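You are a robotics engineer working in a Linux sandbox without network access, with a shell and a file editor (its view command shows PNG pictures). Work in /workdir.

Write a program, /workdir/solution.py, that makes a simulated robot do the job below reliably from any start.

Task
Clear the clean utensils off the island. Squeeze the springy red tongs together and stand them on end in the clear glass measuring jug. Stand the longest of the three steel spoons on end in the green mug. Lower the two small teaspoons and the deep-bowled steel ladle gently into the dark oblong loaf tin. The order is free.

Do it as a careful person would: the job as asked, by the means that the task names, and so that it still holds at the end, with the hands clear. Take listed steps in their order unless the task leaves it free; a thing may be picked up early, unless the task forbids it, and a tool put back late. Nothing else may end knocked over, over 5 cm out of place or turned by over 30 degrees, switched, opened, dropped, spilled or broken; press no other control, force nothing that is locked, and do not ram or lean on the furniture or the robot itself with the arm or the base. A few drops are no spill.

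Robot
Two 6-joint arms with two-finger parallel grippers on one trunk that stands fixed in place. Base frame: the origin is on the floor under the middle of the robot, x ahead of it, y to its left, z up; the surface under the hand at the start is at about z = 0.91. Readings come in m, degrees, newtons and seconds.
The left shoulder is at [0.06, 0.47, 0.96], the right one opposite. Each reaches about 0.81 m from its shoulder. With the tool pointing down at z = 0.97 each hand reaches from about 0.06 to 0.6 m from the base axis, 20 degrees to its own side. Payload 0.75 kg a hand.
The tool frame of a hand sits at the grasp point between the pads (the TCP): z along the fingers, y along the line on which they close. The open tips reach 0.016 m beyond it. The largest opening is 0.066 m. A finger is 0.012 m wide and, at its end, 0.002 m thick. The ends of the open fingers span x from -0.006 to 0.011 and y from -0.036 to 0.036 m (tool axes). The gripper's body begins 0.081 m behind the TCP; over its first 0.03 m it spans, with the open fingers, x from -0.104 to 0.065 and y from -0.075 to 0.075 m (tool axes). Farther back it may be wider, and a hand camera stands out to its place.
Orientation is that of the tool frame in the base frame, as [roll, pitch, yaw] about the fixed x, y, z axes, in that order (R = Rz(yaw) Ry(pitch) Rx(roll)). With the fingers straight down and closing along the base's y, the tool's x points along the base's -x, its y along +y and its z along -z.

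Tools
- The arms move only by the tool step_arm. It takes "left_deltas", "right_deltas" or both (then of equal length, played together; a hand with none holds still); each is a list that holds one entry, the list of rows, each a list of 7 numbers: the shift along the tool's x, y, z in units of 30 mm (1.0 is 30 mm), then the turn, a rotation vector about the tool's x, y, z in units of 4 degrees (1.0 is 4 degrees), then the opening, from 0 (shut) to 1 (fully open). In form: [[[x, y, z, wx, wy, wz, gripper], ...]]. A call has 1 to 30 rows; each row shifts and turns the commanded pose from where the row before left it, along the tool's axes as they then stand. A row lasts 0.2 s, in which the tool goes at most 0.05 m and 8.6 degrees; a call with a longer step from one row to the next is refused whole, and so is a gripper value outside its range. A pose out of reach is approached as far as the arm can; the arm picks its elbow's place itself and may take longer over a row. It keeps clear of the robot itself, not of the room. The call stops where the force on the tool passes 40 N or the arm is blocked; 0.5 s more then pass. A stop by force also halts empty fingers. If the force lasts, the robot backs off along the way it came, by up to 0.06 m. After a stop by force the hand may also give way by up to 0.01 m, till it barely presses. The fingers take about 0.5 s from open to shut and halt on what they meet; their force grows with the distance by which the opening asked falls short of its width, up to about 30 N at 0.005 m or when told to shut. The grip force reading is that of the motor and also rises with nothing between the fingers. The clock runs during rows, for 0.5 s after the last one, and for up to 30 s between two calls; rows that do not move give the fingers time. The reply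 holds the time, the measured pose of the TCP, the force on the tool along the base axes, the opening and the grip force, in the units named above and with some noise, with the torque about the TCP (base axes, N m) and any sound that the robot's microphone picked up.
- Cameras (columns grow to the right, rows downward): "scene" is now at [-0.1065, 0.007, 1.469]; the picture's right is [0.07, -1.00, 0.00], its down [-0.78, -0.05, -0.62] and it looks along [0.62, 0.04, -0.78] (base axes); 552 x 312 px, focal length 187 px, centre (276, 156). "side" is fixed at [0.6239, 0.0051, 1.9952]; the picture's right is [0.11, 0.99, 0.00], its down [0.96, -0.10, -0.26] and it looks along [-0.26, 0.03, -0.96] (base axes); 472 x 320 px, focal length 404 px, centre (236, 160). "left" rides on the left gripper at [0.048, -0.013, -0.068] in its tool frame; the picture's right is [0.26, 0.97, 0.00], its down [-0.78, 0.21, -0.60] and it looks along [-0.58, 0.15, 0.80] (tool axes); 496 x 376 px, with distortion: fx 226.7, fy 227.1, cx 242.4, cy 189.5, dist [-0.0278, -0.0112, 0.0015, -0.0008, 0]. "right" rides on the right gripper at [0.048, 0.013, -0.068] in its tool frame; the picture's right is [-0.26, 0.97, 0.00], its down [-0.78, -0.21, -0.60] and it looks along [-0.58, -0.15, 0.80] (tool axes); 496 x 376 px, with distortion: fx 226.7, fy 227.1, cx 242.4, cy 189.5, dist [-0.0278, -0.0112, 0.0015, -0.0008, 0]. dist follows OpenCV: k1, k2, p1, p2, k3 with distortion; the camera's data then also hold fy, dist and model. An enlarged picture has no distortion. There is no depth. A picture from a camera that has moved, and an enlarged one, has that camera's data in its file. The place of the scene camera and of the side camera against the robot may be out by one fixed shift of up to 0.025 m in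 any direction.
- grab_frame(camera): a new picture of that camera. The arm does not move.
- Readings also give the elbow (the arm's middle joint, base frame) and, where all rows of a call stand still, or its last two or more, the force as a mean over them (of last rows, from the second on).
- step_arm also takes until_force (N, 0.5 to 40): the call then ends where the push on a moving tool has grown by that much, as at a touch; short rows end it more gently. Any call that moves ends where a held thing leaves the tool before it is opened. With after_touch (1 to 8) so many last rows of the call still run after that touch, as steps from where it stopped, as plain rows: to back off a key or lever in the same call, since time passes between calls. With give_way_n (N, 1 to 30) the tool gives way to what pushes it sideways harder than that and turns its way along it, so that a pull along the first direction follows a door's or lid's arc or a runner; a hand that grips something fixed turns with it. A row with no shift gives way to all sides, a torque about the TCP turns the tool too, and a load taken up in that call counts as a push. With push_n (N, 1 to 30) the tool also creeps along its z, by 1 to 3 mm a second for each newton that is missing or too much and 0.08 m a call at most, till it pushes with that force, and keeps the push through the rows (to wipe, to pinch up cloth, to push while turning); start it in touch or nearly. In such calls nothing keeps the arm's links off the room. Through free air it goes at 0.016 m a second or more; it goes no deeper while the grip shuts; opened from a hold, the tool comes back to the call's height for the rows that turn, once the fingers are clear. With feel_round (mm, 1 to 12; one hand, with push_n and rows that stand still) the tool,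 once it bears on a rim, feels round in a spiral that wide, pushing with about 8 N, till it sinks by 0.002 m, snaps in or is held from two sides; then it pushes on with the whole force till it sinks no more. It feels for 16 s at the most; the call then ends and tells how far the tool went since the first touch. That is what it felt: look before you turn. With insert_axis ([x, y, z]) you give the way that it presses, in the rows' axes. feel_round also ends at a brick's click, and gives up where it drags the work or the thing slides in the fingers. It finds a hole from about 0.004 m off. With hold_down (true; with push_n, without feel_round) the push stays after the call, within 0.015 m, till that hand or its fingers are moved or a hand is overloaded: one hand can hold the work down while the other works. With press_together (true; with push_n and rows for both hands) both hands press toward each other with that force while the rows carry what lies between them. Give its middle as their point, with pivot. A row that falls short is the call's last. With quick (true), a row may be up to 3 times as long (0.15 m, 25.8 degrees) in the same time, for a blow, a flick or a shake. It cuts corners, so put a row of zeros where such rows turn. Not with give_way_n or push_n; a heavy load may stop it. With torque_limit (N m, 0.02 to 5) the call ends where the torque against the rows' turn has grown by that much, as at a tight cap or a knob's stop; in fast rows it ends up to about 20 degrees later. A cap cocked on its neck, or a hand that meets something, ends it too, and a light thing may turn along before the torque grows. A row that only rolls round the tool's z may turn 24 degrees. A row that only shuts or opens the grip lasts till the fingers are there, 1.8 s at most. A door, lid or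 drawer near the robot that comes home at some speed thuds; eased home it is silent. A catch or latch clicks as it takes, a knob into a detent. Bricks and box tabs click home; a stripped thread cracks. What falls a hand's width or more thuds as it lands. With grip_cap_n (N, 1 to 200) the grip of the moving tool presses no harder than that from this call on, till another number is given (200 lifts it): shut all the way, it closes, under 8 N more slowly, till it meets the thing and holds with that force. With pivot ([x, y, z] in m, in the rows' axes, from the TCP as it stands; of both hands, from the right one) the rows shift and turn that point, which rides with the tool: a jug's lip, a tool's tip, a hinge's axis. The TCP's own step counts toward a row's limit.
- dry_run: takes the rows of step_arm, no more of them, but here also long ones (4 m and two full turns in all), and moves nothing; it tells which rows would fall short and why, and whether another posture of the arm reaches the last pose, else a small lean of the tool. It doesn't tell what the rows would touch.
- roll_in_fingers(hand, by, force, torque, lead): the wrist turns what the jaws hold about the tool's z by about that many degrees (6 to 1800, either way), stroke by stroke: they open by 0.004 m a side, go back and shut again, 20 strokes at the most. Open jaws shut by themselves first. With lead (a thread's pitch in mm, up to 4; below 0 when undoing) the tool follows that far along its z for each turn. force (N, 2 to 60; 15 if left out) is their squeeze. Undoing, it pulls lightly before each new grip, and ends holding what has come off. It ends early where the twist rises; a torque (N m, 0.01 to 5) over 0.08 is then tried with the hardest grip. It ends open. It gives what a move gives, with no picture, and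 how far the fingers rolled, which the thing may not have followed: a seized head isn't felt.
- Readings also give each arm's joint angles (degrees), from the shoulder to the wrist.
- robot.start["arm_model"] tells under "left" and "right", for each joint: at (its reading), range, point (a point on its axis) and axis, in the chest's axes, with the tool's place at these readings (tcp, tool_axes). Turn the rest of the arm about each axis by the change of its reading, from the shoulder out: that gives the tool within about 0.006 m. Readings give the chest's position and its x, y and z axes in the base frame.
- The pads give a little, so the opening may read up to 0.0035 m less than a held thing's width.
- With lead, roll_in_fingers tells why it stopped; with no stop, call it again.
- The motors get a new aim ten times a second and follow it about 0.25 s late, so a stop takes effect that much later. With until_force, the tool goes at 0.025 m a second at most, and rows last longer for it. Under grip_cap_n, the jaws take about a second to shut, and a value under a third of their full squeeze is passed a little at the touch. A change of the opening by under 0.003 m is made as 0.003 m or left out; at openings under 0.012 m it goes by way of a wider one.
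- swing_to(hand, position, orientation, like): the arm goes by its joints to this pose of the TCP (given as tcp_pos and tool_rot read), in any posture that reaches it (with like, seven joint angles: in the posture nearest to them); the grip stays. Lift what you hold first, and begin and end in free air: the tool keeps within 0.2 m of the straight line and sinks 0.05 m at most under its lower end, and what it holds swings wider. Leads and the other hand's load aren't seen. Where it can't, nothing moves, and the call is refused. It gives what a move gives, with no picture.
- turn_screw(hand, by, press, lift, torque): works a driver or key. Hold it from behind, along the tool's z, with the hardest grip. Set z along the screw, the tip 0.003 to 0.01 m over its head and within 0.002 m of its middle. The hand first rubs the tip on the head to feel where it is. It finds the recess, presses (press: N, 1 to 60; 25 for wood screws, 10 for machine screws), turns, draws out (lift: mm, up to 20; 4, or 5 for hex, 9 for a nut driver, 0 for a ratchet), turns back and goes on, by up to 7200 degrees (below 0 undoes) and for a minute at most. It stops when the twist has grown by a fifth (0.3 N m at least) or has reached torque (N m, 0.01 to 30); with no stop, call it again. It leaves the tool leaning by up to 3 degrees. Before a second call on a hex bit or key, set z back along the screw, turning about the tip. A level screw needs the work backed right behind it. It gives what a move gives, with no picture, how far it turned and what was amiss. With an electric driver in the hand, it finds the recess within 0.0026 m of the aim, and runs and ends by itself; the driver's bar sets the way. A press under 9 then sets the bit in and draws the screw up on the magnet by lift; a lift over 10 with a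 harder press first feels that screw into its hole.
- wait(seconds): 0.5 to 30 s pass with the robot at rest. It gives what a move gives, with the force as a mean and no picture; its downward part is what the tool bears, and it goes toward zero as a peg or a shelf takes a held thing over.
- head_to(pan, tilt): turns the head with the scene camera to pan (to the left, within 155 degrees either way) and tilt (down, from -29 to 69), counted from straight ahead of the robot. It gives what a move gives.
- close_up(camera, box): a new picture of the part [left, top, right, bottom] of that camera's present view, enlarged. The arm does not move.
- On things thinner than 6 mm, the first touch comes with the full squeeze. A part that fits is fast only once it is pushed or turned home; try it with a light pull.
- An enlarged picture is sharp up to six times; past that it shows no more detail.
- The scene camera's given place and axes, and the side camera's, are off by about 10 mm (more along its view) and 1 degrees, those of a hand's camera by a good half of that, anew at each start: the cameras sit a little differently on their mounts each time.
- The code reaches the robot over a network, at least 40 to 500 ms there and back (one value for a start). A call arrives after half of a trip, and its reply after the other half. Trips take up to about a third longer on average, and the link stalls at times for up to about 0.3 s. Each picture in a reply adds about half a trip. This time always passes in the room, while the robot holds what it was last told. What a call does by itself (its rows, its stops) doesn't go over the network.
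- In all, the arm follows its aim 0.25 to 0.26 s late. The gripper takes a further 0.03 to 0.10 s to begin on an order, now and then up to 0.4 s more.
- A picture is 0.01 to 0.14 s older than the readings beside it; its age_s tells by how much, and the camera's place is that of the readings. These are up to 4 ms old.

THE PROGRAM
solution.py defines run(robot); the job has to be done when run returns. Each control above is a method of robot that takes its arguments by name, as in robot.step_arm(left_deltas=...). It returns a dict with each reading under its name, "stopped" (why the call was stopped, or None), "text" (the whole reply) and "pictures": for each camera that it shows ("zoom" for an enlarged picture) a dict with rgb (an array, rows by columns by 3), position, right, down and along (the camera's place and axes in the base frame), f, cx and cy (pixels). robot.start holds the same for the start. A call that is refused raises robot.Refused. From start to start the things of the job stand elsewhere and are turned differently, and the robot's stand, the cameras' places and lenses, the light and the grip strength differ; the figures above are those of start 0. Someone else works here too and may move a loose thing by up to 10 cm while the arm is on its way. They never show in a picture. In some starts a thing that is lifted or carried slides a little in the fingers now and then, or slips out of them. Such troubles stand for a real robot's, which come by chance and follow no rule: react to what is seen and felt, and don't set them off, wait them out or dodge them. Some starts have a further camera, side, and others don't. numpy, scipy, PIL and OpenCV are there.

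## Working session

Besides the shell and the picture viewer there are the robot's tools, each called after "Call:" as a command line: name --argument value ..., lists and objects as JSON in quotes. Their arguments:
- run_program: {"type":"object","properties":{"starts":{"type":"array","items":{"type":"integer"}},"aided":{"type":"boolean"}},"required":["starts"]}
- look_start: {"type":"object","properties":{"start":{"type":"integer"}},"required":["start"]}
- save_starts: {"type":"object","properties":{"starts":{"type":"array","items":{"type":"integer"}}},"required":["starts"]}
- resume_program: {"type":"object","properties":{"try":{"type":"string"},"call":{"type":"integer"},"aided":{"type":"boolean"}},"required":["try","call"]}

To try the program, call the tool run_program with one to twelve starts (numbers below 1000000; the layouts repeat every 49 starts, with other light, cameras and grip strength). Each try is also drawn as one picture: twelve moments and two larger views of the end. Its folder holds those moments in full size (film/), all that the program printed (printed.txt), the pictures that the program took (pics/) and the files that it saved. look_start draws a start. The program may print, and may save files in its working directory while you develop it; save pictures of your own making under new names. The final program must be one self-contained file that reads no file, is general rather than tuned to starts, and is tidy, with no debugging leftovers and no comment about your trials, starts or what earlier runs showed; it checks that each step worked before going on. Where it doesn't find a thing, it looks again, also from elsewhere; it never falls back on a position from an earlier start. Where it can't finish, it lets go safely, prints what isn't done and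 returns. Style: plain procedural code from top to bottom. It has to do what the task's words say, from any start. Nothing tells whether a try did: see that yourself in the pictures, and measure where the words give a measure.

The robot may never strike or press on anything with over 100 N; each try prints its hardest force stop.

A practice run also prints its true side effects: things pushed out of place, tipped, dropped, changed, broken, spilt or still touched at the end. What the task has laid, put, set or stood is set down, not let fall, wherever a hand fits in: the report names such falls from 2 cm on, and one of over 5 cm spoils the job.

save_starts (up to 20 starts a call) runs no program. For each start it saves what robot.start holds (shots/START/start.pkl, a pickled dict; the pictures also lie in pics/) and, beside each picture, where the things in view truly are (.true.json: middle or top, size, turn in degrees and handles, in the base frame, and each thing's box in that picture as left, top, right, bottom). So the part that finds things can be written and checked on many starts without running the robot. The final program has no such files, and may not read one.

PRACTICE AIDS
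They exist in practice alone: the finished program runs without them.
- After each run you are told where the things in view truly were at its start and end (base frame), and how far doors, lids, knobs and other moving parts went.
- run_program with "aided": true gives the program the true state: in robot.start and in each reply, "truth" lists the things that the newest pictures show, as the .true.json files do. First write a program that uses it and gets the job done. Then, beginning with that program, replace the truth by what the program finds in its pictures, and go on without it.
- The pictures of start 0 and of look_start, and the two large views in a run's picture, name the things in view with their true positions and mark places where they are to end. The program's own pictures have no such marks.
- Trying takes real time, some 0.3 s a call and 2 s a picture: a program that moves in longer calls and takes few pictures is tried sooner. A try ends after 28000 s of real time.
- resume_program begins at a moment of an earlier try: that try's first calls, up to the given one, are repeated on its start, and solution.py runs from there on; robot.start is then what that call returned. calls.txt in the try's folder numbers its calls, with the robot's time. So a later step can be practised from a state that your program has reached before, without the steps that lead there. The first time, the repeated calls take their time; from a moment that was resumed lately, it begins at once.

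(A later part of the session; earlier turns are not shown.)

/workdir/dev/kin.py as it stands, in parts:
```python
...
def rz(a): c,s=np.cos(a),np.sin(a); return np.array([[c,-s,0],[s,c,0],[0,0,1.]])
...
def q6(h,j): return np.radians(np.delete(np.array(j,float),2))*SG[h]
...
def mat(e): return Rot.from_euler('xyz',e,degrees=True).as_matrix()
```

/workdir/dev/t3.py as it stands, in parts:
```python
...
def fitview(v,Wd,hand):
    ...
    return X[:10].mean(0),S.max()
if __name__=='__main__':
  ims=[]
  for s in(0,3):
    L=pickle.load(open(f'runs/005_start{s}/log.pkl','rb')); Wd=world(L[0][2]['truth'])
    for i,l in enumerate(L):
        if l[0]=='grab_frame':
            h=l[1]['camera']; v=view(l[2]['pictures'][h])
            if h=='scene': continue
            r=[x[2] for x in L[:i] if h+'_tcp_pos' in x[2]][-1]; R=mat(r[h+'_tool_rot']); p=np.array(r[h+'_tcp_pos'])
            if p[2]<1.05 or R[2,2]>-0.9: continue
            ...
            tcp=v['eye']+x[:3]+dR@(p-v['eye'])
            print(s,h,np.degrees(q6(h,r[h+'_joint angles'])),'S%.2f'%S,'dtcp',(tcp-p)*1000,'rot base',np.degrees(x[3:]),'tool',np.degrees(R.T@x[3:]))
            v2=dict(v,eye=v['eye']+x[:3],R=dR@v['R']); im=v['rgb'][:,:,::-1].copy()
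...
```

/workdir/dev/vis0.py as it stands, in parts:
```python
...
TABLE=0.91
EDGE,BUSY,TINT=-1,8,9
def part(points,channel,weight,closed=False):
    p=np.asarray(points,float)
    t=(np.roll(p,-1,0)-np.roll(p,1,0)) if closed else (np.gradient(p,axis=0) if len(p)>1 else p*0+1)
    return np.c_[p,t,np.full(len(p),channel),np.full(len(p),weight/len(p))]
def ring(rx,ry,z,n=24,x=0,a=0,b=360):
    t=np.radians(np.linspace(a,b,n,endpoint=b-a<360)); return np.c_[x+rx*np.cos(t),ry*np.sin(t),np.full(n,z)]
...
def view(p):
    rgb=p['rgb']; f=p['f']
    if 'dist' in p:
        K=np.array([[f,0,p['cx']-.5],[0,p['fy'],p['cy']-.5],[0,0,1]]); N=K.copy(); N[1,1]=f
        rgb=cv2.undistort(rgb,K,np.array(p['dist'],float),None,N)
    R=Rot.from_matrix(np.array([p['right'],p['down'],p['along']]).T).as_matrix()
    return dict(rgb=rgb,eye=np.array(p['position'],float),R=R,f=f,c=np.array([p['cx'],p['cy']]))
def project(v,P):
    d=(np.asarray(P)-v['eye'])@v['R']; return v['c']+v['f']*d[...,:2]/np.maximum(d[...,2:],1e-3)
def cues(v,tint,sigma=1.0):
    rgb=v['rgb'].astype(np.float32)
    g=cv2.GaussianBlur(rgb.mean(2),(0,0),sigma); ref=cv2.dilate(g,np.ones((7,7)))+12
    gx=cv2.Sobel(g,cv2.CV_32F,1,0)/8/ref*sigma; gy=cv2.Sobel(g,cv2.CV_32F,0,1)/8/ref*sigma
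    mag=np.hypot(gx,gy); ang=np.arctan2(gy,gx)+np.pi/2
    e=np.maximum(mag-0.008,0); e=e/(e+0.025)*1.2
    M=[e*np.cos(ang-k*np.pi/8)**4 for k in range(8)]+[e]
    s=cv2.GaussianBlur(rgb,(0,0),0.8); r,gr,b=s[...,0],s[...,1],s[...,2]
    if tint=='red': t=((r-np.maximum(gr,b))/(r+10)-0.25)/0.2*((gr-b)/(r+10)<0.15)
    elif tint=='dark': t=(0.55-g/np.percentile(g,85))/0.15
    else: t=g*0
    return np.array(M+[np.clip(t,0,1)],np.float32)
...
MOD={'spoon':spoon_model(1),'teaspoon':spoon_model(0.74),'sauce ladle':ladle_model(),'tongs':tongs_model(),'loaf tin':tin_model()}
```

Call:
run_program --starts '[0,1,2,6,7,13,16,20,25,33,41,43]' --aided true

```text
start 0: the program ran to its end; ended at 59 s after 36 calls; force stops 0; side effects: none; picture: runs/006_start0/film.png
truly, at the start (base frame, m): tongs middle [0.419, -0.321, 0.925], turned 94.0 degrees; measuring jug top [0.58, -0.18, 0.917], turned -90.0 degrees; spoon middle [0.39, 0.03, 0.919], turned -90.0 degrees; mug top [0.641, 0.025, 0.917], turned 138.0 degrees; teaspoon middle [0.483, 0.143, 0.917], turned 97.0 degrees; loaf tin middle [0.3, -0.18, 0.945], turned -90.0 degrees; teaspoon middle [0.307, 0.083, 0.917], turned 82.0 degrees; sauce ladle middle [0.532, -0.356, 0.94], turned 72.0 degrees; torch gas knob middle [0.525, 0.595, 1.058], turned to 0.0 degrees (shut 0.0, open 90.0); torch igniter middle [0.514, 0.624, 1.03], slid to -0.0 (shut 0.0, open 0.005); kitchen torch middle [0.535, 0.569, 0.98], turned -70.0 degrees; baked custard middle [0.56, 0.465, 0.934], turned -60.0 degrees; measuring jug middle [0.58, -0.157, 0.969], turned -90.0 degrees; sugar bowl middle [0.545, 0.35, 0.946], turned -90.0 degrees; kitchen timer dial middle [0.665, 0.43, 0.958], turned to 0.0 degrees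 (shut 0.0, open 355.0); kitchen timer middle [0.665, 0.43, 0.927], turned -100.0 degrees
truly, at the end (base frame, m): tongs middle [0.419, -0.321, 0.925], turned 94.0 degrees; measuring jug top [0.58, -0.18, 0.917], turned -90.0 degrees; spoon middle [0.39, 0.03, 0.919], turned -90.0 degrees; mug top [0.641, 0.025, 0.917], turned 138.0 degrees; teaspoon middle [0.483, 0.143, 0.917], turned 97.0 degrees; loaf tin middle [0.3, -0.18, 0.945], turned -90.0 degrees; teaspoon middle [0.307, 0.083, 0.917], turned 82.0 degrees; sauce ladle middle [0.532, -0.356, 0.94], turned 72.0 degrees; kitchen torch middle [0.535, 0.569, 0.98], turned -70.0 degrees; baked custard middle [0.56, 0.465, 0.934], turned -60.0 degrees; sugar bowl middle [0.545, 0.35, 0.946], turned -90.0 degrees
truly, parts that move: torch gas knob turns from 0 (shut) to 90 (open) degrees: 0 at the start, 0 to 0 on the way, 0 at the end; torch igniter slides from 0 (shut) to 5 (open) mm: -0 at the start, -0 to -0 on the way, -0 at the end; kitchen timer dial turns from 0 (shut) to 355 (open) degrees: 0 at the start, 0 to 0 on the way, 0 at the end

start 1: the program ran to its end; ended at 60 s after 36 calls; force stops 0; side effects: none; picture: runs/006_start1/film.png
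truly, at the start (base frame, m): tongs middle [0.405, -0.185, 0.925], turned 90.0 degrees; measuring jug top [0.519, -0.051, 0.917], turned 90.0 degrees; spoon middle [0.442, 0.116, 0.919], turned -24.0 degrees; mug top [0.638, 0.117, 0.917], turned 118.0 degrees; teaspoon middle [0.49, 0.285, 0.917], turned 157.0 degrees; loaf tin middle [0.3, -0.08, 0.945], turned -90.0 degrees; teaspoon middle [0.263, 0.25, 0.917], turned 98.0 degrees; sauce ladle middle [0.552, -0.283, 0.94], turned 94.0 degrees; measuring jug middle [0.519, -0.074, 0.969], turned 90.0 degrees; mug middle [0.63, 0.133, 0.957], turned 118.0 degrees; split vanilla pod middle [0.605, 0.229, 0.912], turned -98.0 degrees
truly, at the end (base frame, m): tongs middle [0.405, -0.185, 0.925], turned 90.0 degrees; measuring jug top [0.519, -0.051, 0.917], turned 90.0 degrees; spoon middle [0.442, 0.116, 0.919], turned -24.0 degrees; mug top [0.638, 0.117, 0.917], turned 118.0 degrees; teaspoon middle [0.49, 0.285, 0.917], turned 157.0 degrees; loaf tin middle [0.3, -0.08, 0.945], turned -90.0 degrees; teaspoon middle [0.263, 0.25, 0.917], turned 98.0 degrees; sauce ladle middle [0.552, -0.283, 0.94], turned 94.0 degrees; kitchen torch middle [0.534, 0.669, 0.98], turned -70.0 degrees; sugar bowl middle [0.545, 0.45, 0.946], turned -90.0 degrees; baked custard middle [0.56, 0.565, 0.934], turned -60.0 degrees
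truly, parts that move: torch gas knob turns from 0 (shut) to 90 (open) degrees: 0 at the start, 0 to 0 on the way, 0 at the end; kitchen timer dial turns from 0 (shut) to 355 (open) degrees: 0 at the start, 0 to 0 on the way, 0 at the end

start 2: the program ran to its end; ended at 61 s after 36 calls; force stops 0; side effects: none; picture: runs/006_start2/film.png
truly, at the start (base frame, m): tongs middle [0.405, -0.235, 0.925], turned 90.0 degrees; measuring jug top [0.544, -0.131, 0.917], turned 93.0 degrees; spoon middle [0.39, 0.08, 0.919], turned -90.0 degrees; mug top [0.652, 0.092, 0.917], turned -112.0 degrees; teaspoon middle [0.484, 0.065, 0.917], turned 43.0 degrees; loaf tin middle [0.3, -0.13, 0.945], turned -90.0 degrees; teaspoon middle [0.333, 0.183, 0.917], turned -95.0 degrees; sauce ladle middle [0.48, -0.355, 0.94], turned -86.0 degrees; torch gas knob middle [0.525, 0.645, 1.058], turned to 0.0 degrees (shut 0.0, open 90.0); measuring jug middle [0.545, -0.154, 0.969], turned 93.0 degrees; kitchen torch middle [0.534, 0.619, 0.98], turned -70.0 degrees; sugar bowl middle [0.545, 0.4, 0.946], turned -90.0 degrees; baked custard middle [0.56, 0.515, 0.934], turned -60.0 degrees; kitchen timer dial middle [0.665, 0.48, 0.958], turned to 0.0 degrees (shut 0.0, open 355.0); kitchen timer middle [0.665, 0.48, 0.927], turned -100.0 degrees; ramekin middle [0.668, -0.197, 0.934], turned 12.0 degrees
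truly, at the end (base frame, m): tongs middle [0.405, -0.235, 0.925], turned 90.0 degrees; measuring jug top [0.544, -0.131, 0.917], turned 93.0 degrees; spoon middle [0.39, 0.08, 0.919], turned -90.0 degrees; mug top [0.652, 0.092, 0.917], turned -112.0 degrees; teaspoon middle [0.484, 0.065, 0.917], turned 43.0 degrees; loaf tin middle [0.3, -0.13, 0.945], turned -90.0 degrees; teaspoon middle [0.333, 0.183, 0.917], turned -95.0 degrees; sauce ladle middle [0.48, -0.355, 0.94], turned -86.0 degrees; kitchen torch middle [0.534, 0.619, 0.98], turned -70.0 degrees; baked custard middle [0.56, 0.515, 0.934], turned -60.0 degrees; sugar bowl middle [0.545, 0.4, 0.946], turned -90.0 degrees
truly, parts that move: torch gas knob turns from 0 (shut) to 90 (open) degrees: 0 at the start, 0 to 0 on the way, 0 at the end; kitchen timer dial turns from 0 (shut) to 355 (open) degrees: 0 at the start, 0 to 0 on the way, 0 at the end

start 6: the program ran to its end; ended at 57 s after 36 calls; force stops 0; side effects: none; picture: runs/006_start6/film.png
truly, at the start (base frame, m): tongs middle [0.424, -0.352, 0.925], turned 92.0 degrees; measuring jug top [0.599, -0.115, 0.917], turned -170.0 degrees; spoon middle [0.39, 0.03, 0.919], turned -90.0 degrees; mug top [0.489, 0.051, 0.917], turned -95.0 degrees; teaspoon middle [0.484, 0.175, 0.917], turned 12.0 degrees; loaf tin middle [0.283, -0.176, 0.945], turned 93.0 degrees; teaspoon middle [0.335, 0.093, 0.917], turned -93.0 degrees; sauce ladle middle [0.525, -0.411, 0.94], turned 79.0 degrees; torch gas knob middle [0.525, 0.595, 1.058], turned to 0.0 degrees (shut 0.0, open 90.0); torch igniter middle [0.514, 0.625, 1.03], slid to -0.0 (shut 0.0, open 0.005); kitchen torch middle [0.534, 0.569, 0.98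], turned -70.0 degrees; baked custard middle [0.56, 0.465, 0.934], turned -60.0 degrees; sugar bowl middle [0.545, 0.35, 0.946], turned -90.0 degrees; measuring jug middle [0.622, -0.111, 0.969], turned -170.0 degrees; mug middle [0.488, 0.033, 0.957], turned -95.0 degrees; kitchen timer dial middle [0.665, 0.43, 0.958], turned to 0.0 degrees (shut 0.0, open 355.0)
truly, at the end (base frame, m): tongs middle [0.424, -0.352, 0.925], turned 92.0 degrees; measuring jug top [0.599, -0.115, 0.917], turned -170.0 degrees; spoon middle [0.39, 0.03, 0.919], turned -90.0 degrees; mug top [0.489, 0.051, 0.917], turned -95.0 degrees; teaspoon middle [0.484, 0.175, 0.917], turned 12.0 degrees; loaf tin middle [0.283, -0.176, 0.945], turned 93.0 degrees; teaspoon middle [0.335, 0.093, 0.917], turned -93.0 degrees; sauce ladle middle [0.525, -0.411, 0.94], turned 79.0 degrees; torch gas knob middle [0.525, 0.595, 1.058], turned to 0.0 degrees (shut 0.0, open 90.0); kitchen torch middle [0.534, 0.569, 0.98], turned -70.0 degrees; baked custard middle [0.56, 0.465, 0.934], turned -60.0 degrees; sugar bowl middle [0.545, 0.35, 0.946], turned -90.0 degrees
truly, parts that move: torch gas knob turns from 0 (shut) to 90 (open) degrees: 0 at the start, 0 to 0 on the way, 0 at the end; torch igniter slides from 0 (shut) to 5 (open) mm: -0 at the start, -0 to -0 on the way, -0 at the end; kitchen timer dial turns from 0 (shut) to 355 (open) degrees: 0 at the start, 0 to 0 on the way, 0 at the end

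start 7: the program ran to its end; ended at 54 s after 36 calls; force stops 0; side effects: none; picture: runs/006_start7/film.png
truly, at the start (base frame, m): tongs middle [0.544, -0.191, 0.925], turned 82.0 degrees; measuring jug top [0.68, -0.08, 0.917], turned -90.0 degrees; spoon middle [0.512, 0.105, 0.919], turned -77.0 degrees; mug top [0.669, 0.146, 0.917], turned -72.0 degrees; teaspoon middle [0.597, 0.288, 0.917], turned -134.0 degrees; loaf tin middle [0.389, -0.111, 0.945], turned 90.0 degrees; teaspoon middle [0.391, 0.161, 0.917], turned -75.0 degrees; sauce ladle middle [0.63, -0.28, 0.94], turned 90.0 degrees
truly, at the end (base frame, m): tongs middle [0.544, -0.191, 0.925], turned 82.0 degrees; measuring jug top [0.68, -0.08, 0.917], turned -90.0 degrees; spoon middle [0.512, 0.105, 0.919], turned -77.0 degrees; mug top [0.669, 0.146, 0.917], turned -72.0 degrees; teaspoon middle [0.597, 0.288, 0.917], turned -134.0 degrees; loaf tin middle [0.389, -0.111, 0.945], turned 90.0 degrees; teaspoon middle [0.391, 0.161, 0.917], turned -75.0 degrees; sauce ladle middle [0.63, -0.28, 0.94], turned 90.0 degrees; torch gas knob middle [0.625, 0.695, 1.058], turned to 0.0 degrees (shut 0.0, open 90.0)
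truly, parts that move: torch gas knob turns from 0 (shut) to 90 (open) degrees: 0 at the start, 0 to 0 on the way, 0 at the end

start 13: the program ran to its end; ended at 56 s after 36 calls; force stops 0; side effects: none; picture: runs/006_start13/film.png
truly, at the start (base frame, m): tongs middle [0.538, -0.205, 0.925], turned 101.0 degrees; measuring jug top [0.68, -0.08, 0.917], turned -90.0 degrees; spoon middle [0.507, 0.119, 0.919], turned -89.0 degrees; mug top [0.632, 0.153, 0.917], turned 106.0 degrees; teaspoon middle [0.463, 0.263, 0.917], turned -178.0 degrees; loaf tin middle [0.4, -0.08, 0.945], turned -90.0 degrees; teaspoon middle [0.37, 0.091, 0.917], turned 171.0 degrees; sauce ladle middle [0.63, -0.28, 0.94], turned 90.0 degrees; mug middle [0.627, 0.17, 0.957], turned 106.0 degrees
truly, at the end (base frame, m): tongs middle [0.538, -0.205, 0.925], turned 101.0 degrees; measuring jug top [0.68, -0.08, 0.917], turned -90.0 degrees; spoon middle [0.507, 0.119, 0.919], turned -89.0 degrees; mug top [0.632, 0.153, 0.917], turned 106.0 degrees; teaspoon middle [0.463, 0.263, 0.917], turned -178.0 degrees; loaf tin middle [0.4, -0.08, 0.945], turned -90.0 degrees; teaspoon middle [0.37, 0.091, 0.917], turned 171.0 degrees; sauce ladle middle [0.63, -0.28, 0.94], turned 90.0 degrees
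truly, parts that move: torch gas knob turns from 0 (shut) to 90 (open) degrees: 0 at the start, 0 to 0 on the way, 0 at the end; torch igniter slides from 0 (shut) to 5 (open) mm: -0 at the start, -0 to -0 on the way, -0 at the end; kitchen timer dial turns from 0 (shut) to 355 (open) degrees: 0 at the start, 0 to 0 on the way, 0 at the end

start 16: the program ran to its end; ended at 60 s after 35 calls; force stops 0; side effects: none; picture: runs/006_start16/film.png
truly, at the start (base frame, m): tongs middle [0.494, -0.063, 0.925], turned -95.0 degrees; measuring jug top [0.63, 0.07, 0.917], turned -90.0 degrees; spoon middle [0.44, 0.28, 0.919], turned -90.0 degrees; mug top [0.64, 0.254, 0.917], turned 17.0 degrees; teaspoon middle [0.488, 0.478, 0.917], turned -172.0 degrees; loaf tin middle [0.35, 0.07, 0.945], turned -90.0 degrees; teaspoon middle [0.368, 0.331, 0.917], turned -85.0 degrees; sauce ladle middle [0.593, -0.172, 0.94], turned -96.0 degrees; measuring jug middle [0.63, 0.093, 0.969], turned -90.0 degrees; mug middle [0.657, 0.259, 0.957], turned 17.0 degrees
truly, at the end (base frame, m): tongs middle [0.494, -0.063, 0.925], turned -95.0 degrees; measuring jug top [0.63, 0.07, 0.917], turned -90.0 degrees; spoon middle [0.44, 0.28, 0.919], turned -90.0 degrees; mug top [0.64, 0.254, 0.917], turned 17.0 degrees; teaspoon middle [0.488, 0.478, 0.917], turned -172.0 degrees; loaf tin middle [0.35, 0.07, 0.945], turned -90.0 degrees; teaspoon middle [0.368, 0.331, 0.917], turned -85.0 degrees; sauce ladle middle [0.593, -0.172, 0.94], turned -96.0 degrees; sugar bowl middle [0.595, 0.6, 0.946], turned -90.0 degrees

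start 20: the program ran to its end; ended at 70 s after 36 calls; force stops 0; side effects: none; picture: runs/006_start20/film.png
truly, at the start (base frame, m): tongs middle [0.409, -0.196, 0.925], turned -88.0 degrees; measuring jug top [0.58, -0.13, 0.917], turned -90.0 degrees; spoon middle [0.335, 0.085, 0.919], turned -162.0 degrees; mug top [0.608, 0.041, 0.917], turned 142.0 degrees; teaspoon middle [0.469, 0.04, 0.917], turned 80.0 degrees; loaf tin middle [0.3, -0.13, 0.945], turned -90.0 degrees; teaspoon middle [0.352, 0.236, 0.917], turned -22.0 degrees; sauce ladle middle [0.529, -0.318, 0.94], turned -109.0 degrees; torch gas knob middle [0.525, 0.645, 1.058], turned to 0.0 degrees (shut 0.0, open 90.0); kitchen torch middle [0.535, 0.619, 0.98], turned -70.0 degrees; sugar bowl middle [0.545, 0.4, 0.946], turned -90.0 degrees; baked custard middle [0.56, 0.515, 0.934], turned -60.0 degrees; measuring jug middle [0.58, -0.107, 0.969], turned -90.0 degrees; kitchen timer dial middle [0.665, 0.48, 0.958], turned to 0.0 degrees (shut 0.0, open 355.0); kitchen timer middle [0.665, 0.48, 0.927], turned -100.0 degrees; ramekin middle [0.668, -0.197, 0.934], turned 12.0 degrees
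truly, at the end (base frame, m): tongs middle [0.409, -0.196, 0.925], turned -88.0 degrees; measuring jug top [0.58, -0.13, 0.917], turned -90.0 degrees; spoon middle [0.335, 0.085, 0.919], turned -162.0 degrees; mug top [0.608, 0.041, 0.917], turned 142.0 degrees; teaspoon middle [0.469, 0.04, 0.917], turned 80.0 degrees; loaf tin middle [0.3, -0.13, 0.945], turned -90.0 degrees; teaspoon middle [0.352, 0.236, 0.917], turned -22.0 degrees; sauce ladle middle [0.529, -0.318, 0.94], turned -109.0 degrees; torch gas knob middle [0.525, 0.645, 1.058], turned to 0.0 degrees (shut 0.0, open 90.0); kitchen torch middle [0.535, 0.619, 0.98], turned -70.0 degrees; baked custard middle [0.56, 0.515, 0.934], turned -60.0 degrees; sugar bowl middle [0.545, 0.4, 0.946], turned -90.0 degrees
truly, parts that move: torch gas knob turns from 0 (shut) to 90 (open) degrees: 0 at the start, 0 to 0 on the way, 0 at the end; kitchen timer dial turns from 0 (shut) to 355 (open) degrees: 0 at the start, 0 to 0 on the way, 0 at the end

start 25: the program ran to its end; ended at 55 s after 36 calls; force stops 0; side effects: none; picture: runs/006_start25/film.png
truly, at the start (base frame, m): tongs middle [0.475, -0.089, 0.925], turned -79.0 degrees; measuring jug top [0.63, -0.03, 0.917], turned -90.0 degrees; spoon middle [0.44, 0.18, 0.919], turned -90.0 degrees; mug top [0.689, 0.172, 0.917], turned -91.0 degrees; teaspoon middle [0.534, 0.301, 0.917], turned 65.0 degrees; loaf tin middle [0.329, -0.033, 0.945], turned -89.0 degrees; teaspoon middle [0.332, 0.321, 0.917], turned -160.0 degrees; sauce ladle middle [0.58, -0.23, 0.94], turned 90.0 degrees
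truly, at the end (base frame, m): tongs middle [0.475, -0.089, 0.925], turned -79.0 degrees; measuring jug top [0.63, -0.03, 0.917], turned -90.0 degrees; spoon middle [0.44, 0.18, 0.919], turned -90.0 degrees; mug top [0.689, 0.172, 0.917], turned -91.0 degrees; teaspoon middle [0.534, 0.301, 0.917], turned 65.0 degrees; loaf tin middle [0.329, -0.033, 0.945], turned -89.0 degrees; teaspoon middle [0.332, 0.321, 0.917], turned -160.0 degrees; sauce ladle middle [0.58, -0.23, 0.94], turned 90.0 degrees; torch gas knob middle [0.575, 0.745, 1.058], turned to 0.0 degrees (shut 0.0, open 90.0); kitchen torch middle [0.584, 0.719, 0.98], turned -70.0 degrees; sugar bowl middle [0.595, 0.5, 0.946], turned -90.0 degrees
truly, parts that move: torch gas knob turns from 0 (shut) to 90 (open) degrees: 0 at the start, 0 to 0 on the way, 0 at the end

start 33: the program ran to its end; ended at 58 s after 35 calls; force stops 0; side effects: none; picture: runs/006_start33/film.png
truly, at the start (base frame, m): tongs middle [0.508, -0.251, 0.925], turned -89.0 degrees; measuring jug top [0.642, -0.058, 0.917], turned -78.0 degrees; spoon middle [0.423, 0.117, 0.919], turned 93.0 degrees; mug top [0.615, 0.199, 0.917], turned 30.0 degrees; teaspoon middle [0.51, 0.14, 0.917], turned -90.0 degrees; loaf tin middle [0.366, -0.183, 0.945], turned 109.0 degrees; teaspoon middle [0.37, 0.11, 0.917], turned -90.0 degrees; sauce ladle middle [0.58, -0.33, 0.94], turned 90.0 degrees; torch gas knob middle [0.575, 0.645, 1.058], turned to 0.0 degrees (shut 0.0, open 90.0); torch igniter middle [0.564, 0.674, 1.03], slid to -0.0 (shut 0.0, open 0.005); kitchen torch middle [0.585, 0.619, 0.98], turned -70.0 degrees; sugar bowl middle [0.595, 0.4, 0.946], turned -90.0 degrees; baked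 custard middle [0.61, 0.515, 0.934], turned -60.0 degrees; measuring jug middle [0.637, -0.036, 0.969], turned -78.0 degrees
truly, at the end (base frame, m): tongs middle [0.508, -0.251, 0.925], turned -89.0 degrees; measuring jug top [0.642, -0.058, 0.917], turned -78.0 degrees; spoon middle [0.423, 0.117, 0.919], turned 93.0 degrees; mug top [0.615, 0.199, 0.917], turned 30.0 degrees; teaspoon middle [0.51, 0.14, 0.917], turned -90.0 degrees; loaf tin middle [0.366, -0.183, 0.945], turned 109.0 degrees; teaspoon middle [0.37, 0.11, 0.917], turned -90.0 degrees; sauce ladle middle [0.58, -0.33, 0.94], turned 90.0 degrees; torch gas knob middle [0.575, 0.645, 1.058], turned to 0.0 degrees (shut 0.0, open 90.0); torch igniter middle [0.564, 0.674, 1.03], slid to -0.0 (shut 0.0, open 0.005); kitchen torch middle [0.585, 0.619, 0.98], turned -70.0 degrees
truly, parts that move: torch gas knob turns from 0 (shut) to 90 (open) degrees: 0 at the start, 0 to 0 on the way, 0 at the end; torch igniter slides from 0 (shut) to 5 (open) mm: -0 at the start, -0 to -0 on the way, -0 at the end; kitchen timer dial turns from 0 (shut) to 355 (open) degrees: 0 at the start, 0 to 0 on the way, 0 at the end

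start 41: the program ran to its end; ended at 71 s after 36 calls; force stops 0; side effects: none; picture: runs/006_start41/film.png
truly, at the start (base frame, m): tongs middle [0.405, -0.101, 0.925], turned 89.0 degrees; measuring jug top [0.638, 0.091, 0.917], turned 7.0 degrees; spoon middle [0.39, 0.23, 0.919], turned -90.0 degrees; mug top [0.66, 0.265, 0.917], turned -99.0 degrees; teaspoon middle [0.505, 0.32, 0.917], turned 84.0 degrees; loaf tin middle [0.286, 0.034, 0.945], turned -88.0 degrees; teaspoon middle [0.308, 0.313, 0.917], turned 58.0 degrees; sauce ladle middle [0.556, -0.115, 0.94], turned 87.0 degrees; measuring jug middle [0.615, 0.088, 0.969], turned 7.0 degrees; split vanilla pod middle [0.605, 0.329, 0.912], turned -98.0 degrees; mug middle [0.657, 0.247, 0.957], turned -99.0 degrees
truly, at the end (base frame, m): tongs middle [0.405, -0.101, 0.925], turned 89.0 degrees; measuring jug top [0.638, 0.091, 0.917], turned 7.0 degrees; spoon middle [0.39, 0.23, 0.919], turned -90.0 degrees; mug top [0.66, 0.265, 0.917], turned -99.0 degrees; teaspoon middle [0.505, 0.32, 0.917], turned 84.0 degrees; loaf tin middle [0.286, 0.034, 0.945], turned -88.0 degrees; teaspoon middle [0.308, 0.313, 0.917], turned 58.0 degrees; sauce ladle middle [0.556, -0.115, 0.94], turned 87.0 degrees; torch gas knob middle [0.525, 0.795, 1.058], turned to 0.0 degrees (shut 0.0, open 90.0); sugar bowl middle [0.545, 0.55, 0.946], turned -90.0 degrees; kitchen torch middle [0.534, 0.769, 0.98], turned -70.0 degrees; baked custard middle [0.56, 0.665, 0.934], turned -60.0 degrees
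truly, parts that move: torch gas knob turns from 0 (shut) to 90 (open) degrees: 0 at the start, 0 to 0 on the way, 0 at the end

start 43: the program ran to its end; ended at 56 s after 36 calls; force stops 0; side effects: none; picture: runs/006_start43/film.png
truly, at the start (base frame, m): tongs middle [0.46, -0.08, 0.925], turned -89.0 degrees; measuring jug top [0.63, -0.03, 0.917], turned -90.0 degrees; spoon middle [0.455, 0.211, 0.919], turned 101.0 degrees; mug top [0.611, 0.212, 0.917], turned 16.0 degrees; teaspoon middle [0.513, 0.343, 0.917], turned 175.0 degrees; loaf tin middle [0.35, -0.03, 0.945], turned -90.0 degrees; teaspoon middle [0.332, 0.28, 0.917], turned 170.0 degrees; sauce ladle middle [0.529, -0.305, 0.94], turned 90.0 degrees; mug middle [0.628, 0.217, 0.957], turned 16.0 degrees
truly, at the end (base frame, m): tongs middle [0.46, -0.08, 0.925], turned -89.0 degrees; measuring jug top [0.63, -0.03, 0.917], turned -90.0 degrees; spoon middle [0.455, 0.211, 0.919], turned 101.0 degrees; mug top [0.611, 0.212, 0.917], turned 16.0 degrees; teaspoon middle [0.513, 0.343, 0.917], turned 175.0 degrees; loaf tin middle [0.35, -0.03, 0.945], turned -90.0 degrees; teaspoon middle [0.332, 0.28, 0.917], turned 170.0 degrees; sauce ladle middle [0.529, -0.305, 0.94], turned 90.0 degrees; torch gas knob middle [0.575, 0.745, 1.058], turned to 0.0 degrees (shut 0.0, open 90.0); kitchen torch middle [0.584, 0.719, 0.98], turned -70.0 degrees; sugar bowl middle [0.595, 0.5, 0.946], turned -90.0 degrees
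truly, parts that move: torch gas knob turns from 0 (shut) to 90 (open) degrees: 0 at the start, 0 to 0 on the way, 0 at the end; kitchen timer dial turns from 0 (shut) to 355 (open) degrees: 0 at the start, 0 to 0 on the way, 0 at the end
```

```bash
cd /workdir && ls runs/006_start0 runs/006_start0/pics && cat runs/006_start0/calls.txt | cut -c1-150 && cat dev/mo.py && du -sh runs/006_start0; df -h /workdir | tail -1
```

```text
runs/006_start0:
calls.txt
film
film.png
log.pkl
pics
printed.txt
solution.py

runs/006_start0/pics:
000_left.json
000_left.png
000_right.json
000_right.png
000_scene.json
000_scene.png
000_side.json
000_side.png
005_scene.json
005_scene.png
006_zoom.json
006_zoom.png
007_zoom.json
007_zoom.png
008_zoom.json
008_zoom.png
009_zoom.json
009_zoom.png
010_zoom.json
010_zoom.png
011_zoom.json
011_zoom.png
012_zoom.json
012_zoom.png
013_zoom.json
013_zoom.png
015_left.json
015_left.png
018_left.json
018_left.png
020_left.json
020_left.png
022_left.json
022_left.png
026_left.json
026_left.png
030_right.json
030_right.png
033_right.json
033_right.png
035_right.json
035_right.png
037_right.json
037_right.png
041_right.json
041_right.png
1 1.4 s swing_to
2 3.8 s swing_to
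3 5.0 s head_to
4 5.1 s grab_frame
5 5.3 s close_up
6 5.5 s close_up
7 5.7 s close_up
8 5.8 s close_up
9 6.0 s close_up
10 6.2 s close_up
11 6.4 s close_up
12 6.5 s close_up
13 9.4 s step_arm
14 9.6 s grab_frame
15 14.5 s step_arm
16 14.6 s grab_frame
17 16.2 s step_arm
18 16.3 s grab_frame
19 17.6 s step_arm
20 17.7 s grab_frame
21 24.5 s step_arm
22 26.1 s step_arm
23 26.2 s grab_frame
24 31.0 s step_arm
25 33.6 s step_arm
26 33.7 s grab_frame
27 39.2 s step_arm
28 39.3 s grab_frame
29 41.1 s step_arm
30 41.2 s grab_frame
31 42.7 s step_arm
32 42.8 s grab_frame
33 49.6 s step_arm
34 53.0 s step_arm
35 53.1 s grab_frame
36 59.2 s step_arm
import sys,cv2,numpy as np,os
n=int(sys.argv[1]); sc=float(sys.argv[2])
ims=[]
for f in sys.argv[3:]:
    im=cv2.imread(f)
    if im is None: continue
    im=cv2.resize(im,None,fx=sc,fy=sc,interpolation=cv2.INTER_CUBIC if sc>1 else cv2.INTER_AREA)
    cv2.putText(im,os.path.basename(f)[:-4],(5,16),0,0.5,(0,255,255),1); ims.append(im)
H=max(i.shape[0] for i in ims);W=max(i.shape[1] for i in ims)
ims=[cv2.copyMakeBorder(i,0,H-i.shape[0],0,W-i.shape[1],0) for i in ims]
while len(ims)%n: ims.append(ims[0]*0)
cv2.imwrite('dev/m.png',np.vstack([np.hstack(ims[i:i+n]) for i in range(0,len(ims),n)]))
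22M	runs/006_start0
/dev/vda        252G  1.9G   80G   3% /
```

```bash
cd /workdir && python dev/mo.py 3 1 runs/006_start13/pics/0{05,06,07,08,09,10,11,12,13}_*.png && cp dev/m.png dev/m1.png && python dev/mo.py 5 0.75 $(ls runs/006_start13/pics/0*_left.png runs/006_start13/pics/0*_right.png | grep -v 000_)
```

```text
(no output)
```

View /workdir/dev/m1.png

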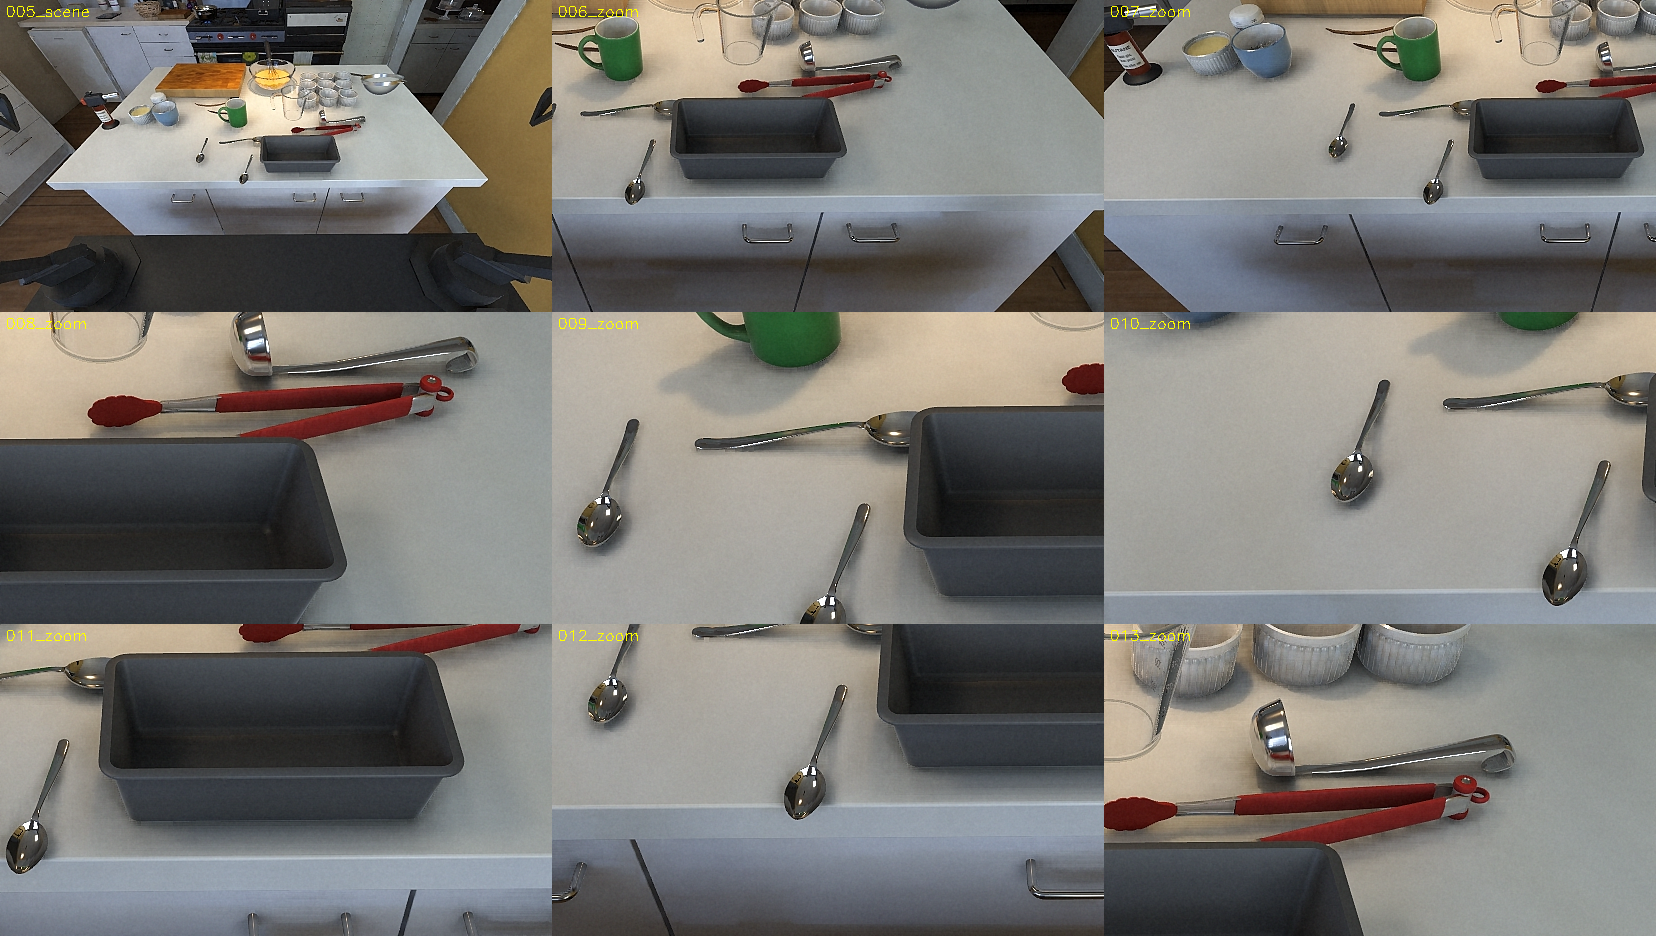

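View /workdir/dev/m.png

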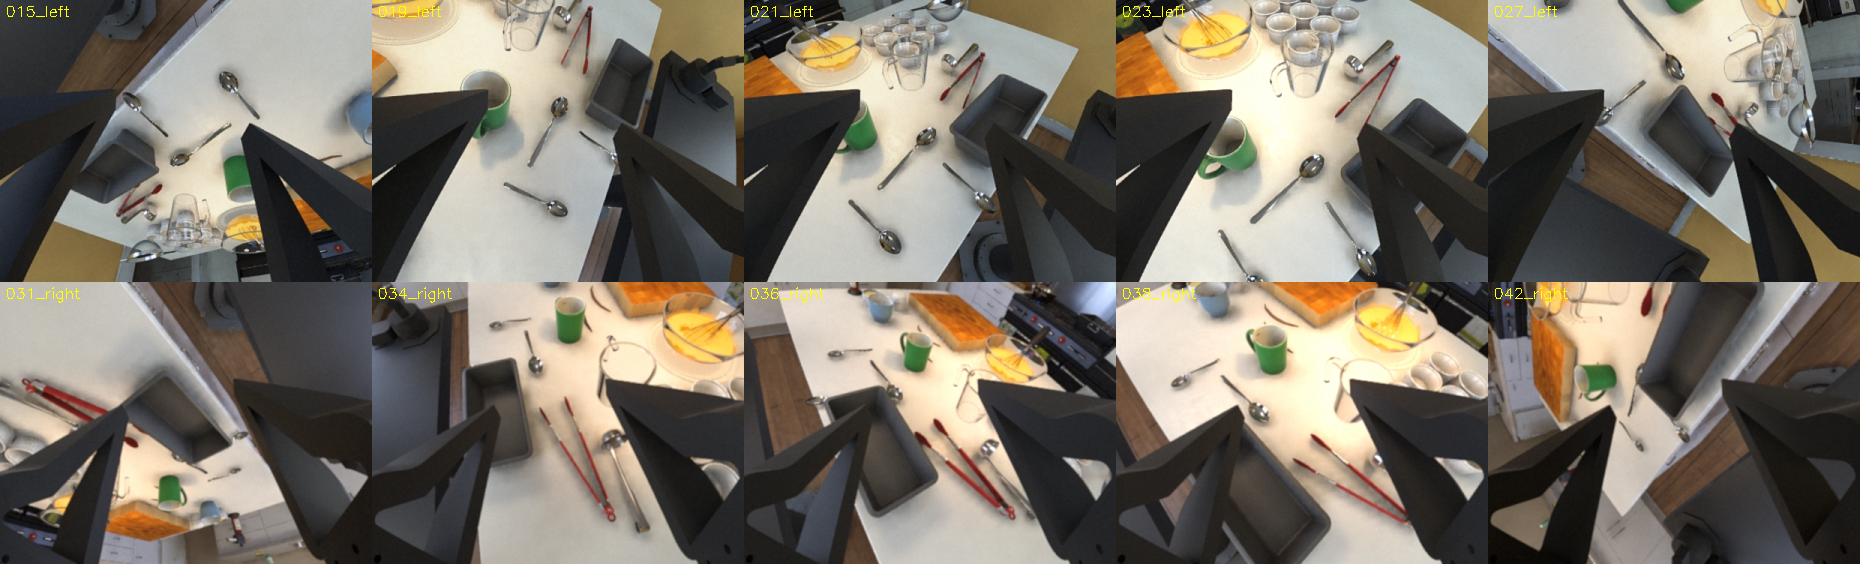

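```bash
cd /workdir && cat >> dev/vis0.py <<'E'
def wall(r0,r1,z0,z1,w,n=5):
    return [part(np.c_[np.zeros(n),s*np.linspace(r0,r1,n),np.linspace(z0,z1,n)],EDGE,w/2) for s in(-1,1)]
def mug_model():
    m=[part(ring(0.0385,0.0385,0.095,16),EDGE,0.3,True),part(ring(0.038,0.038,0.002,7,0,-70,70),EDGE,0.12)]+wall(0.039,0.039,0.012,0.085,0.13)
    m+=[part(ring(0.039,0.039,z,5,0,-55,55),TINT,0.15) for z in(0.012,0.05,0.086)]
    m+=[part(ring(0.02,0.02,0.095,5),TINT,-0.15),part(ring(0.05,0.05,0,5,0,-70,70),TINT,-0.15)]
    return np.vstack(m)
def jug_model():
    m=[part(ring(0.054,0.054,0.118,24),EDGE,0.36,True),part(ring(0.04,0.04,0.001,10,0,-100,100),EDGE,0.18),part(ring(0.035,0.035,0.007,16),EDGE,0.2,True)]+wall(0.041,0.053,0.012,0.105,0.26,6)
    m+=[part(ring(0.02,0.02,0.007,6),BUSY,-0.15),part(ring(0.053,0.053,0,6,0,-70,70),BUSY,-0.15)]
    return np.vstack(m)
MOD['mug']=mug_model(); MOD['measuring jug']=jug_model()
E
python - <<'E'
import re
s=open('/workdir/dev/vis0.py').read()
s=s.replace("    elif tint=='dark'","    elif tint=='green': t=((gr-np.maximum(r,b))/(gr+10)-0.1)/0.15\n    elif tint=='dark'")
open('/workdir/dev/vis0.py','w').write(s)
E
cat > dev/t6.py <<'E'
import sys; sys.path.insert(0,'dev')
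from t3 import *
import glob,time
def alltruth(L):
    T={}
    for l in L:
        for t in l[2].get('truth',[]):
            if t['name'] in MOD:
                if t['name'] in('mug','measuring jug'):
                    if 'top' in t: T[t['name']]=dict(name=t['name'],centre=t['top'],yaw=0)
                elif 'centre' in t: T[t['name']+str(np.round(t['centre'][:2],2))]=t
    return list(T.values())
def world(things,eye):
    out={}
    for t in things:
        R=rz(np.radians(t['yaw'])); c=np.array([*t['centre'][:2],TABLE])
        if t['name']=='tongs': c=c+R@[-0.0075,-0.0145,0]
        if t['name'] in('mug','measuring jug'): R=rz(np.arctan2(*(eye-c)[1::-1]))
        m=MOD[t['name']].copy(); m[:,:3]=m[:,:3]@R.T+c; m[:,3:6]=m[:,3:6]@R.T
        out.setdefault({'tongs':'red','loaf tin':'dark','mug':'green'}.get(t['name'],'none'),[]).append(m)
    return {k:np.vstack(x) for k,x in out.items()}
if __name__=='__main__':
  OUT={}
  for d in sorted(glob.glob('runs/006_start*')):
    s=int(d.split('start')[1]); L=pickle.load(open(d+'/log.pkl','rb')); T=alltruth(L); ims=[]
    for i,l in enumerate(L):
        if l[0]=='grab_frame' and l[1]['camera']!='scene':
            h=l[1]['camera']; v=view(l[2]['pictures'][h]); Wd=world(T,v['eye'])
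            r=[x[2] for x in L[:i] if h+'_tcp_pos' in x[2]][-1]; R=mat(r[h+'_tool_rot']); p=np.array(r[h+'_tcp_pos'])
            x,S=fitview(v,Wd,h); x2,S2=fitview(v,Wd,h); dx=x2-x
            if S2>S: x,S=x2,S2
            dR=Rot.from_rotvec(x[3:]).as_matrix()
            q=q6(h,r[h+'_joint angles']); prev=[y[3][h] for y in L[:i] if h in y[3] and np.abs(y[3][h]-l[3][h]).max()>1e-6][-1]
            OUT.setdefault((s,h),[]).append(dict(q=q,cmd=l[3][h],prev=prev,x=x,S=S,dx=dx,eye=v['eye'],R=v['R'],p=p,Rt=R,age=l[2]['pictures'][h].get('age_s')))
            v2=dict(v,eye=v['eye']+x[:3],R=dR@v['R']); im=v['rgb'][:,:,::-1].copy()
            for m in Wd.values():
                for u in project(v2,m[m[:,7]>0,:3]):
                    if abs(u).max()<2000: cv2.circle(im,tuple(int(a) for a in u),1,(0,255,255),-1)
            cv2.putText(im,'%d %.2f'%(s,S),(5,15),0,.5,(0,255,0)); ims.append(im)
    while len(ims)<10: ims.append(ims[0]*0)
    cv2.imwrite(f'dev/reg{s}.png',np.vstack([np.hstack(ims[i:i+5]) for i in(0,5)]))
    print(s,len(T),[round(float(o['S']),1) for h in('left','right') for o in OUT[s,h]],flush=True)
  pickle.dump(OUT,open('dev/reg.pkl','wb'))
E
python - <<'E'
import pickle
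L=pickle.load(open('/workdir/runs/006_start13/log.pkl','rb'))
print([t for t in L[0][2]['truth'] if t['name'] in('mug','measuring jug')])
E
time python dev/t6.py
```

```text
[{'name': 'measuring jug', 'top': [0.68, -0.08, 0.917], 'size': [0.055, 0.055], 'yaw': -90.0}, {'name': 'mug', 'top': [0.632, 0.153, 0.917], 'size': [0.051, 0.051], 'yaw': 106.0}, {'name': 'mug', 'centre': [0.627, 0.17, 0.957], 'size': [0.116, 0.078, 0.095], 'yaw': 106.0, 'tilt': 0, 'foot_top_z': [0.91, 1.005], 'handles': [[0.612, 0.222, 0.965]]}]
0 8 [3.8, 3.7, 4.0, 4.4, 3.6, 4.4, 4.3, 4.0, 3.3, 4.4]
1 8 [3.9, 3.7, 3.5, 3.6, 4.1, 3.8, 4.3, 4.2, 3.9, 4.0]
13 8 [4.1, 4.1, 4.5, 4.5, 3.7, 3.3, 3.6, 4.0, 3.8, 3.3]
16 8 [4.2, 3.6, 3.9, 3.2, 3.9, 3.4, 4.1, 4.1, 4.7, 3.4]
2 8 [3.7, 3.9, 4.2, 4.1, 3.9, 4.1, 4.2, 4.1, 3.6, 4.0]
20 8 [3.5, 3.7, 3.6, 3.9, 3.8, 4.0, 4.1, 4.0, 3.8, 4.0]
25 8 [3.7, 3.8, 3.3, 3.4, 3.7, 4.1, 3.9, 4.7, 4.4, 3.9]
33 8 [4.0, 3.9, 4.8, 4.4, 3.8, 4.1, 4.4, 4.4, 4.0, 4.3]
41 8 [3.9, 3.9, 3.7, 3.3, 4.2, 3.7, 4.1, 4.3, 4.2, 3.5]
43 8 [3.9, 4.0, 4.0, 3.7, 3.8, 3.2, 3.4, 3.9, 3.9, 3.2]
6 8 [3.3, 3.9, 3.9, 4.0, 4.0, 3.9, 3.9, 3.6, 3.1, 4.4]
7 8 [4.1, 3.9, 5.1, 4.5, 4.0, 4.3, 4.0, 4.9, 4.8, 4.2]
real	8m43.610s
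user	11m3.902s
sys	0m54.540s
```

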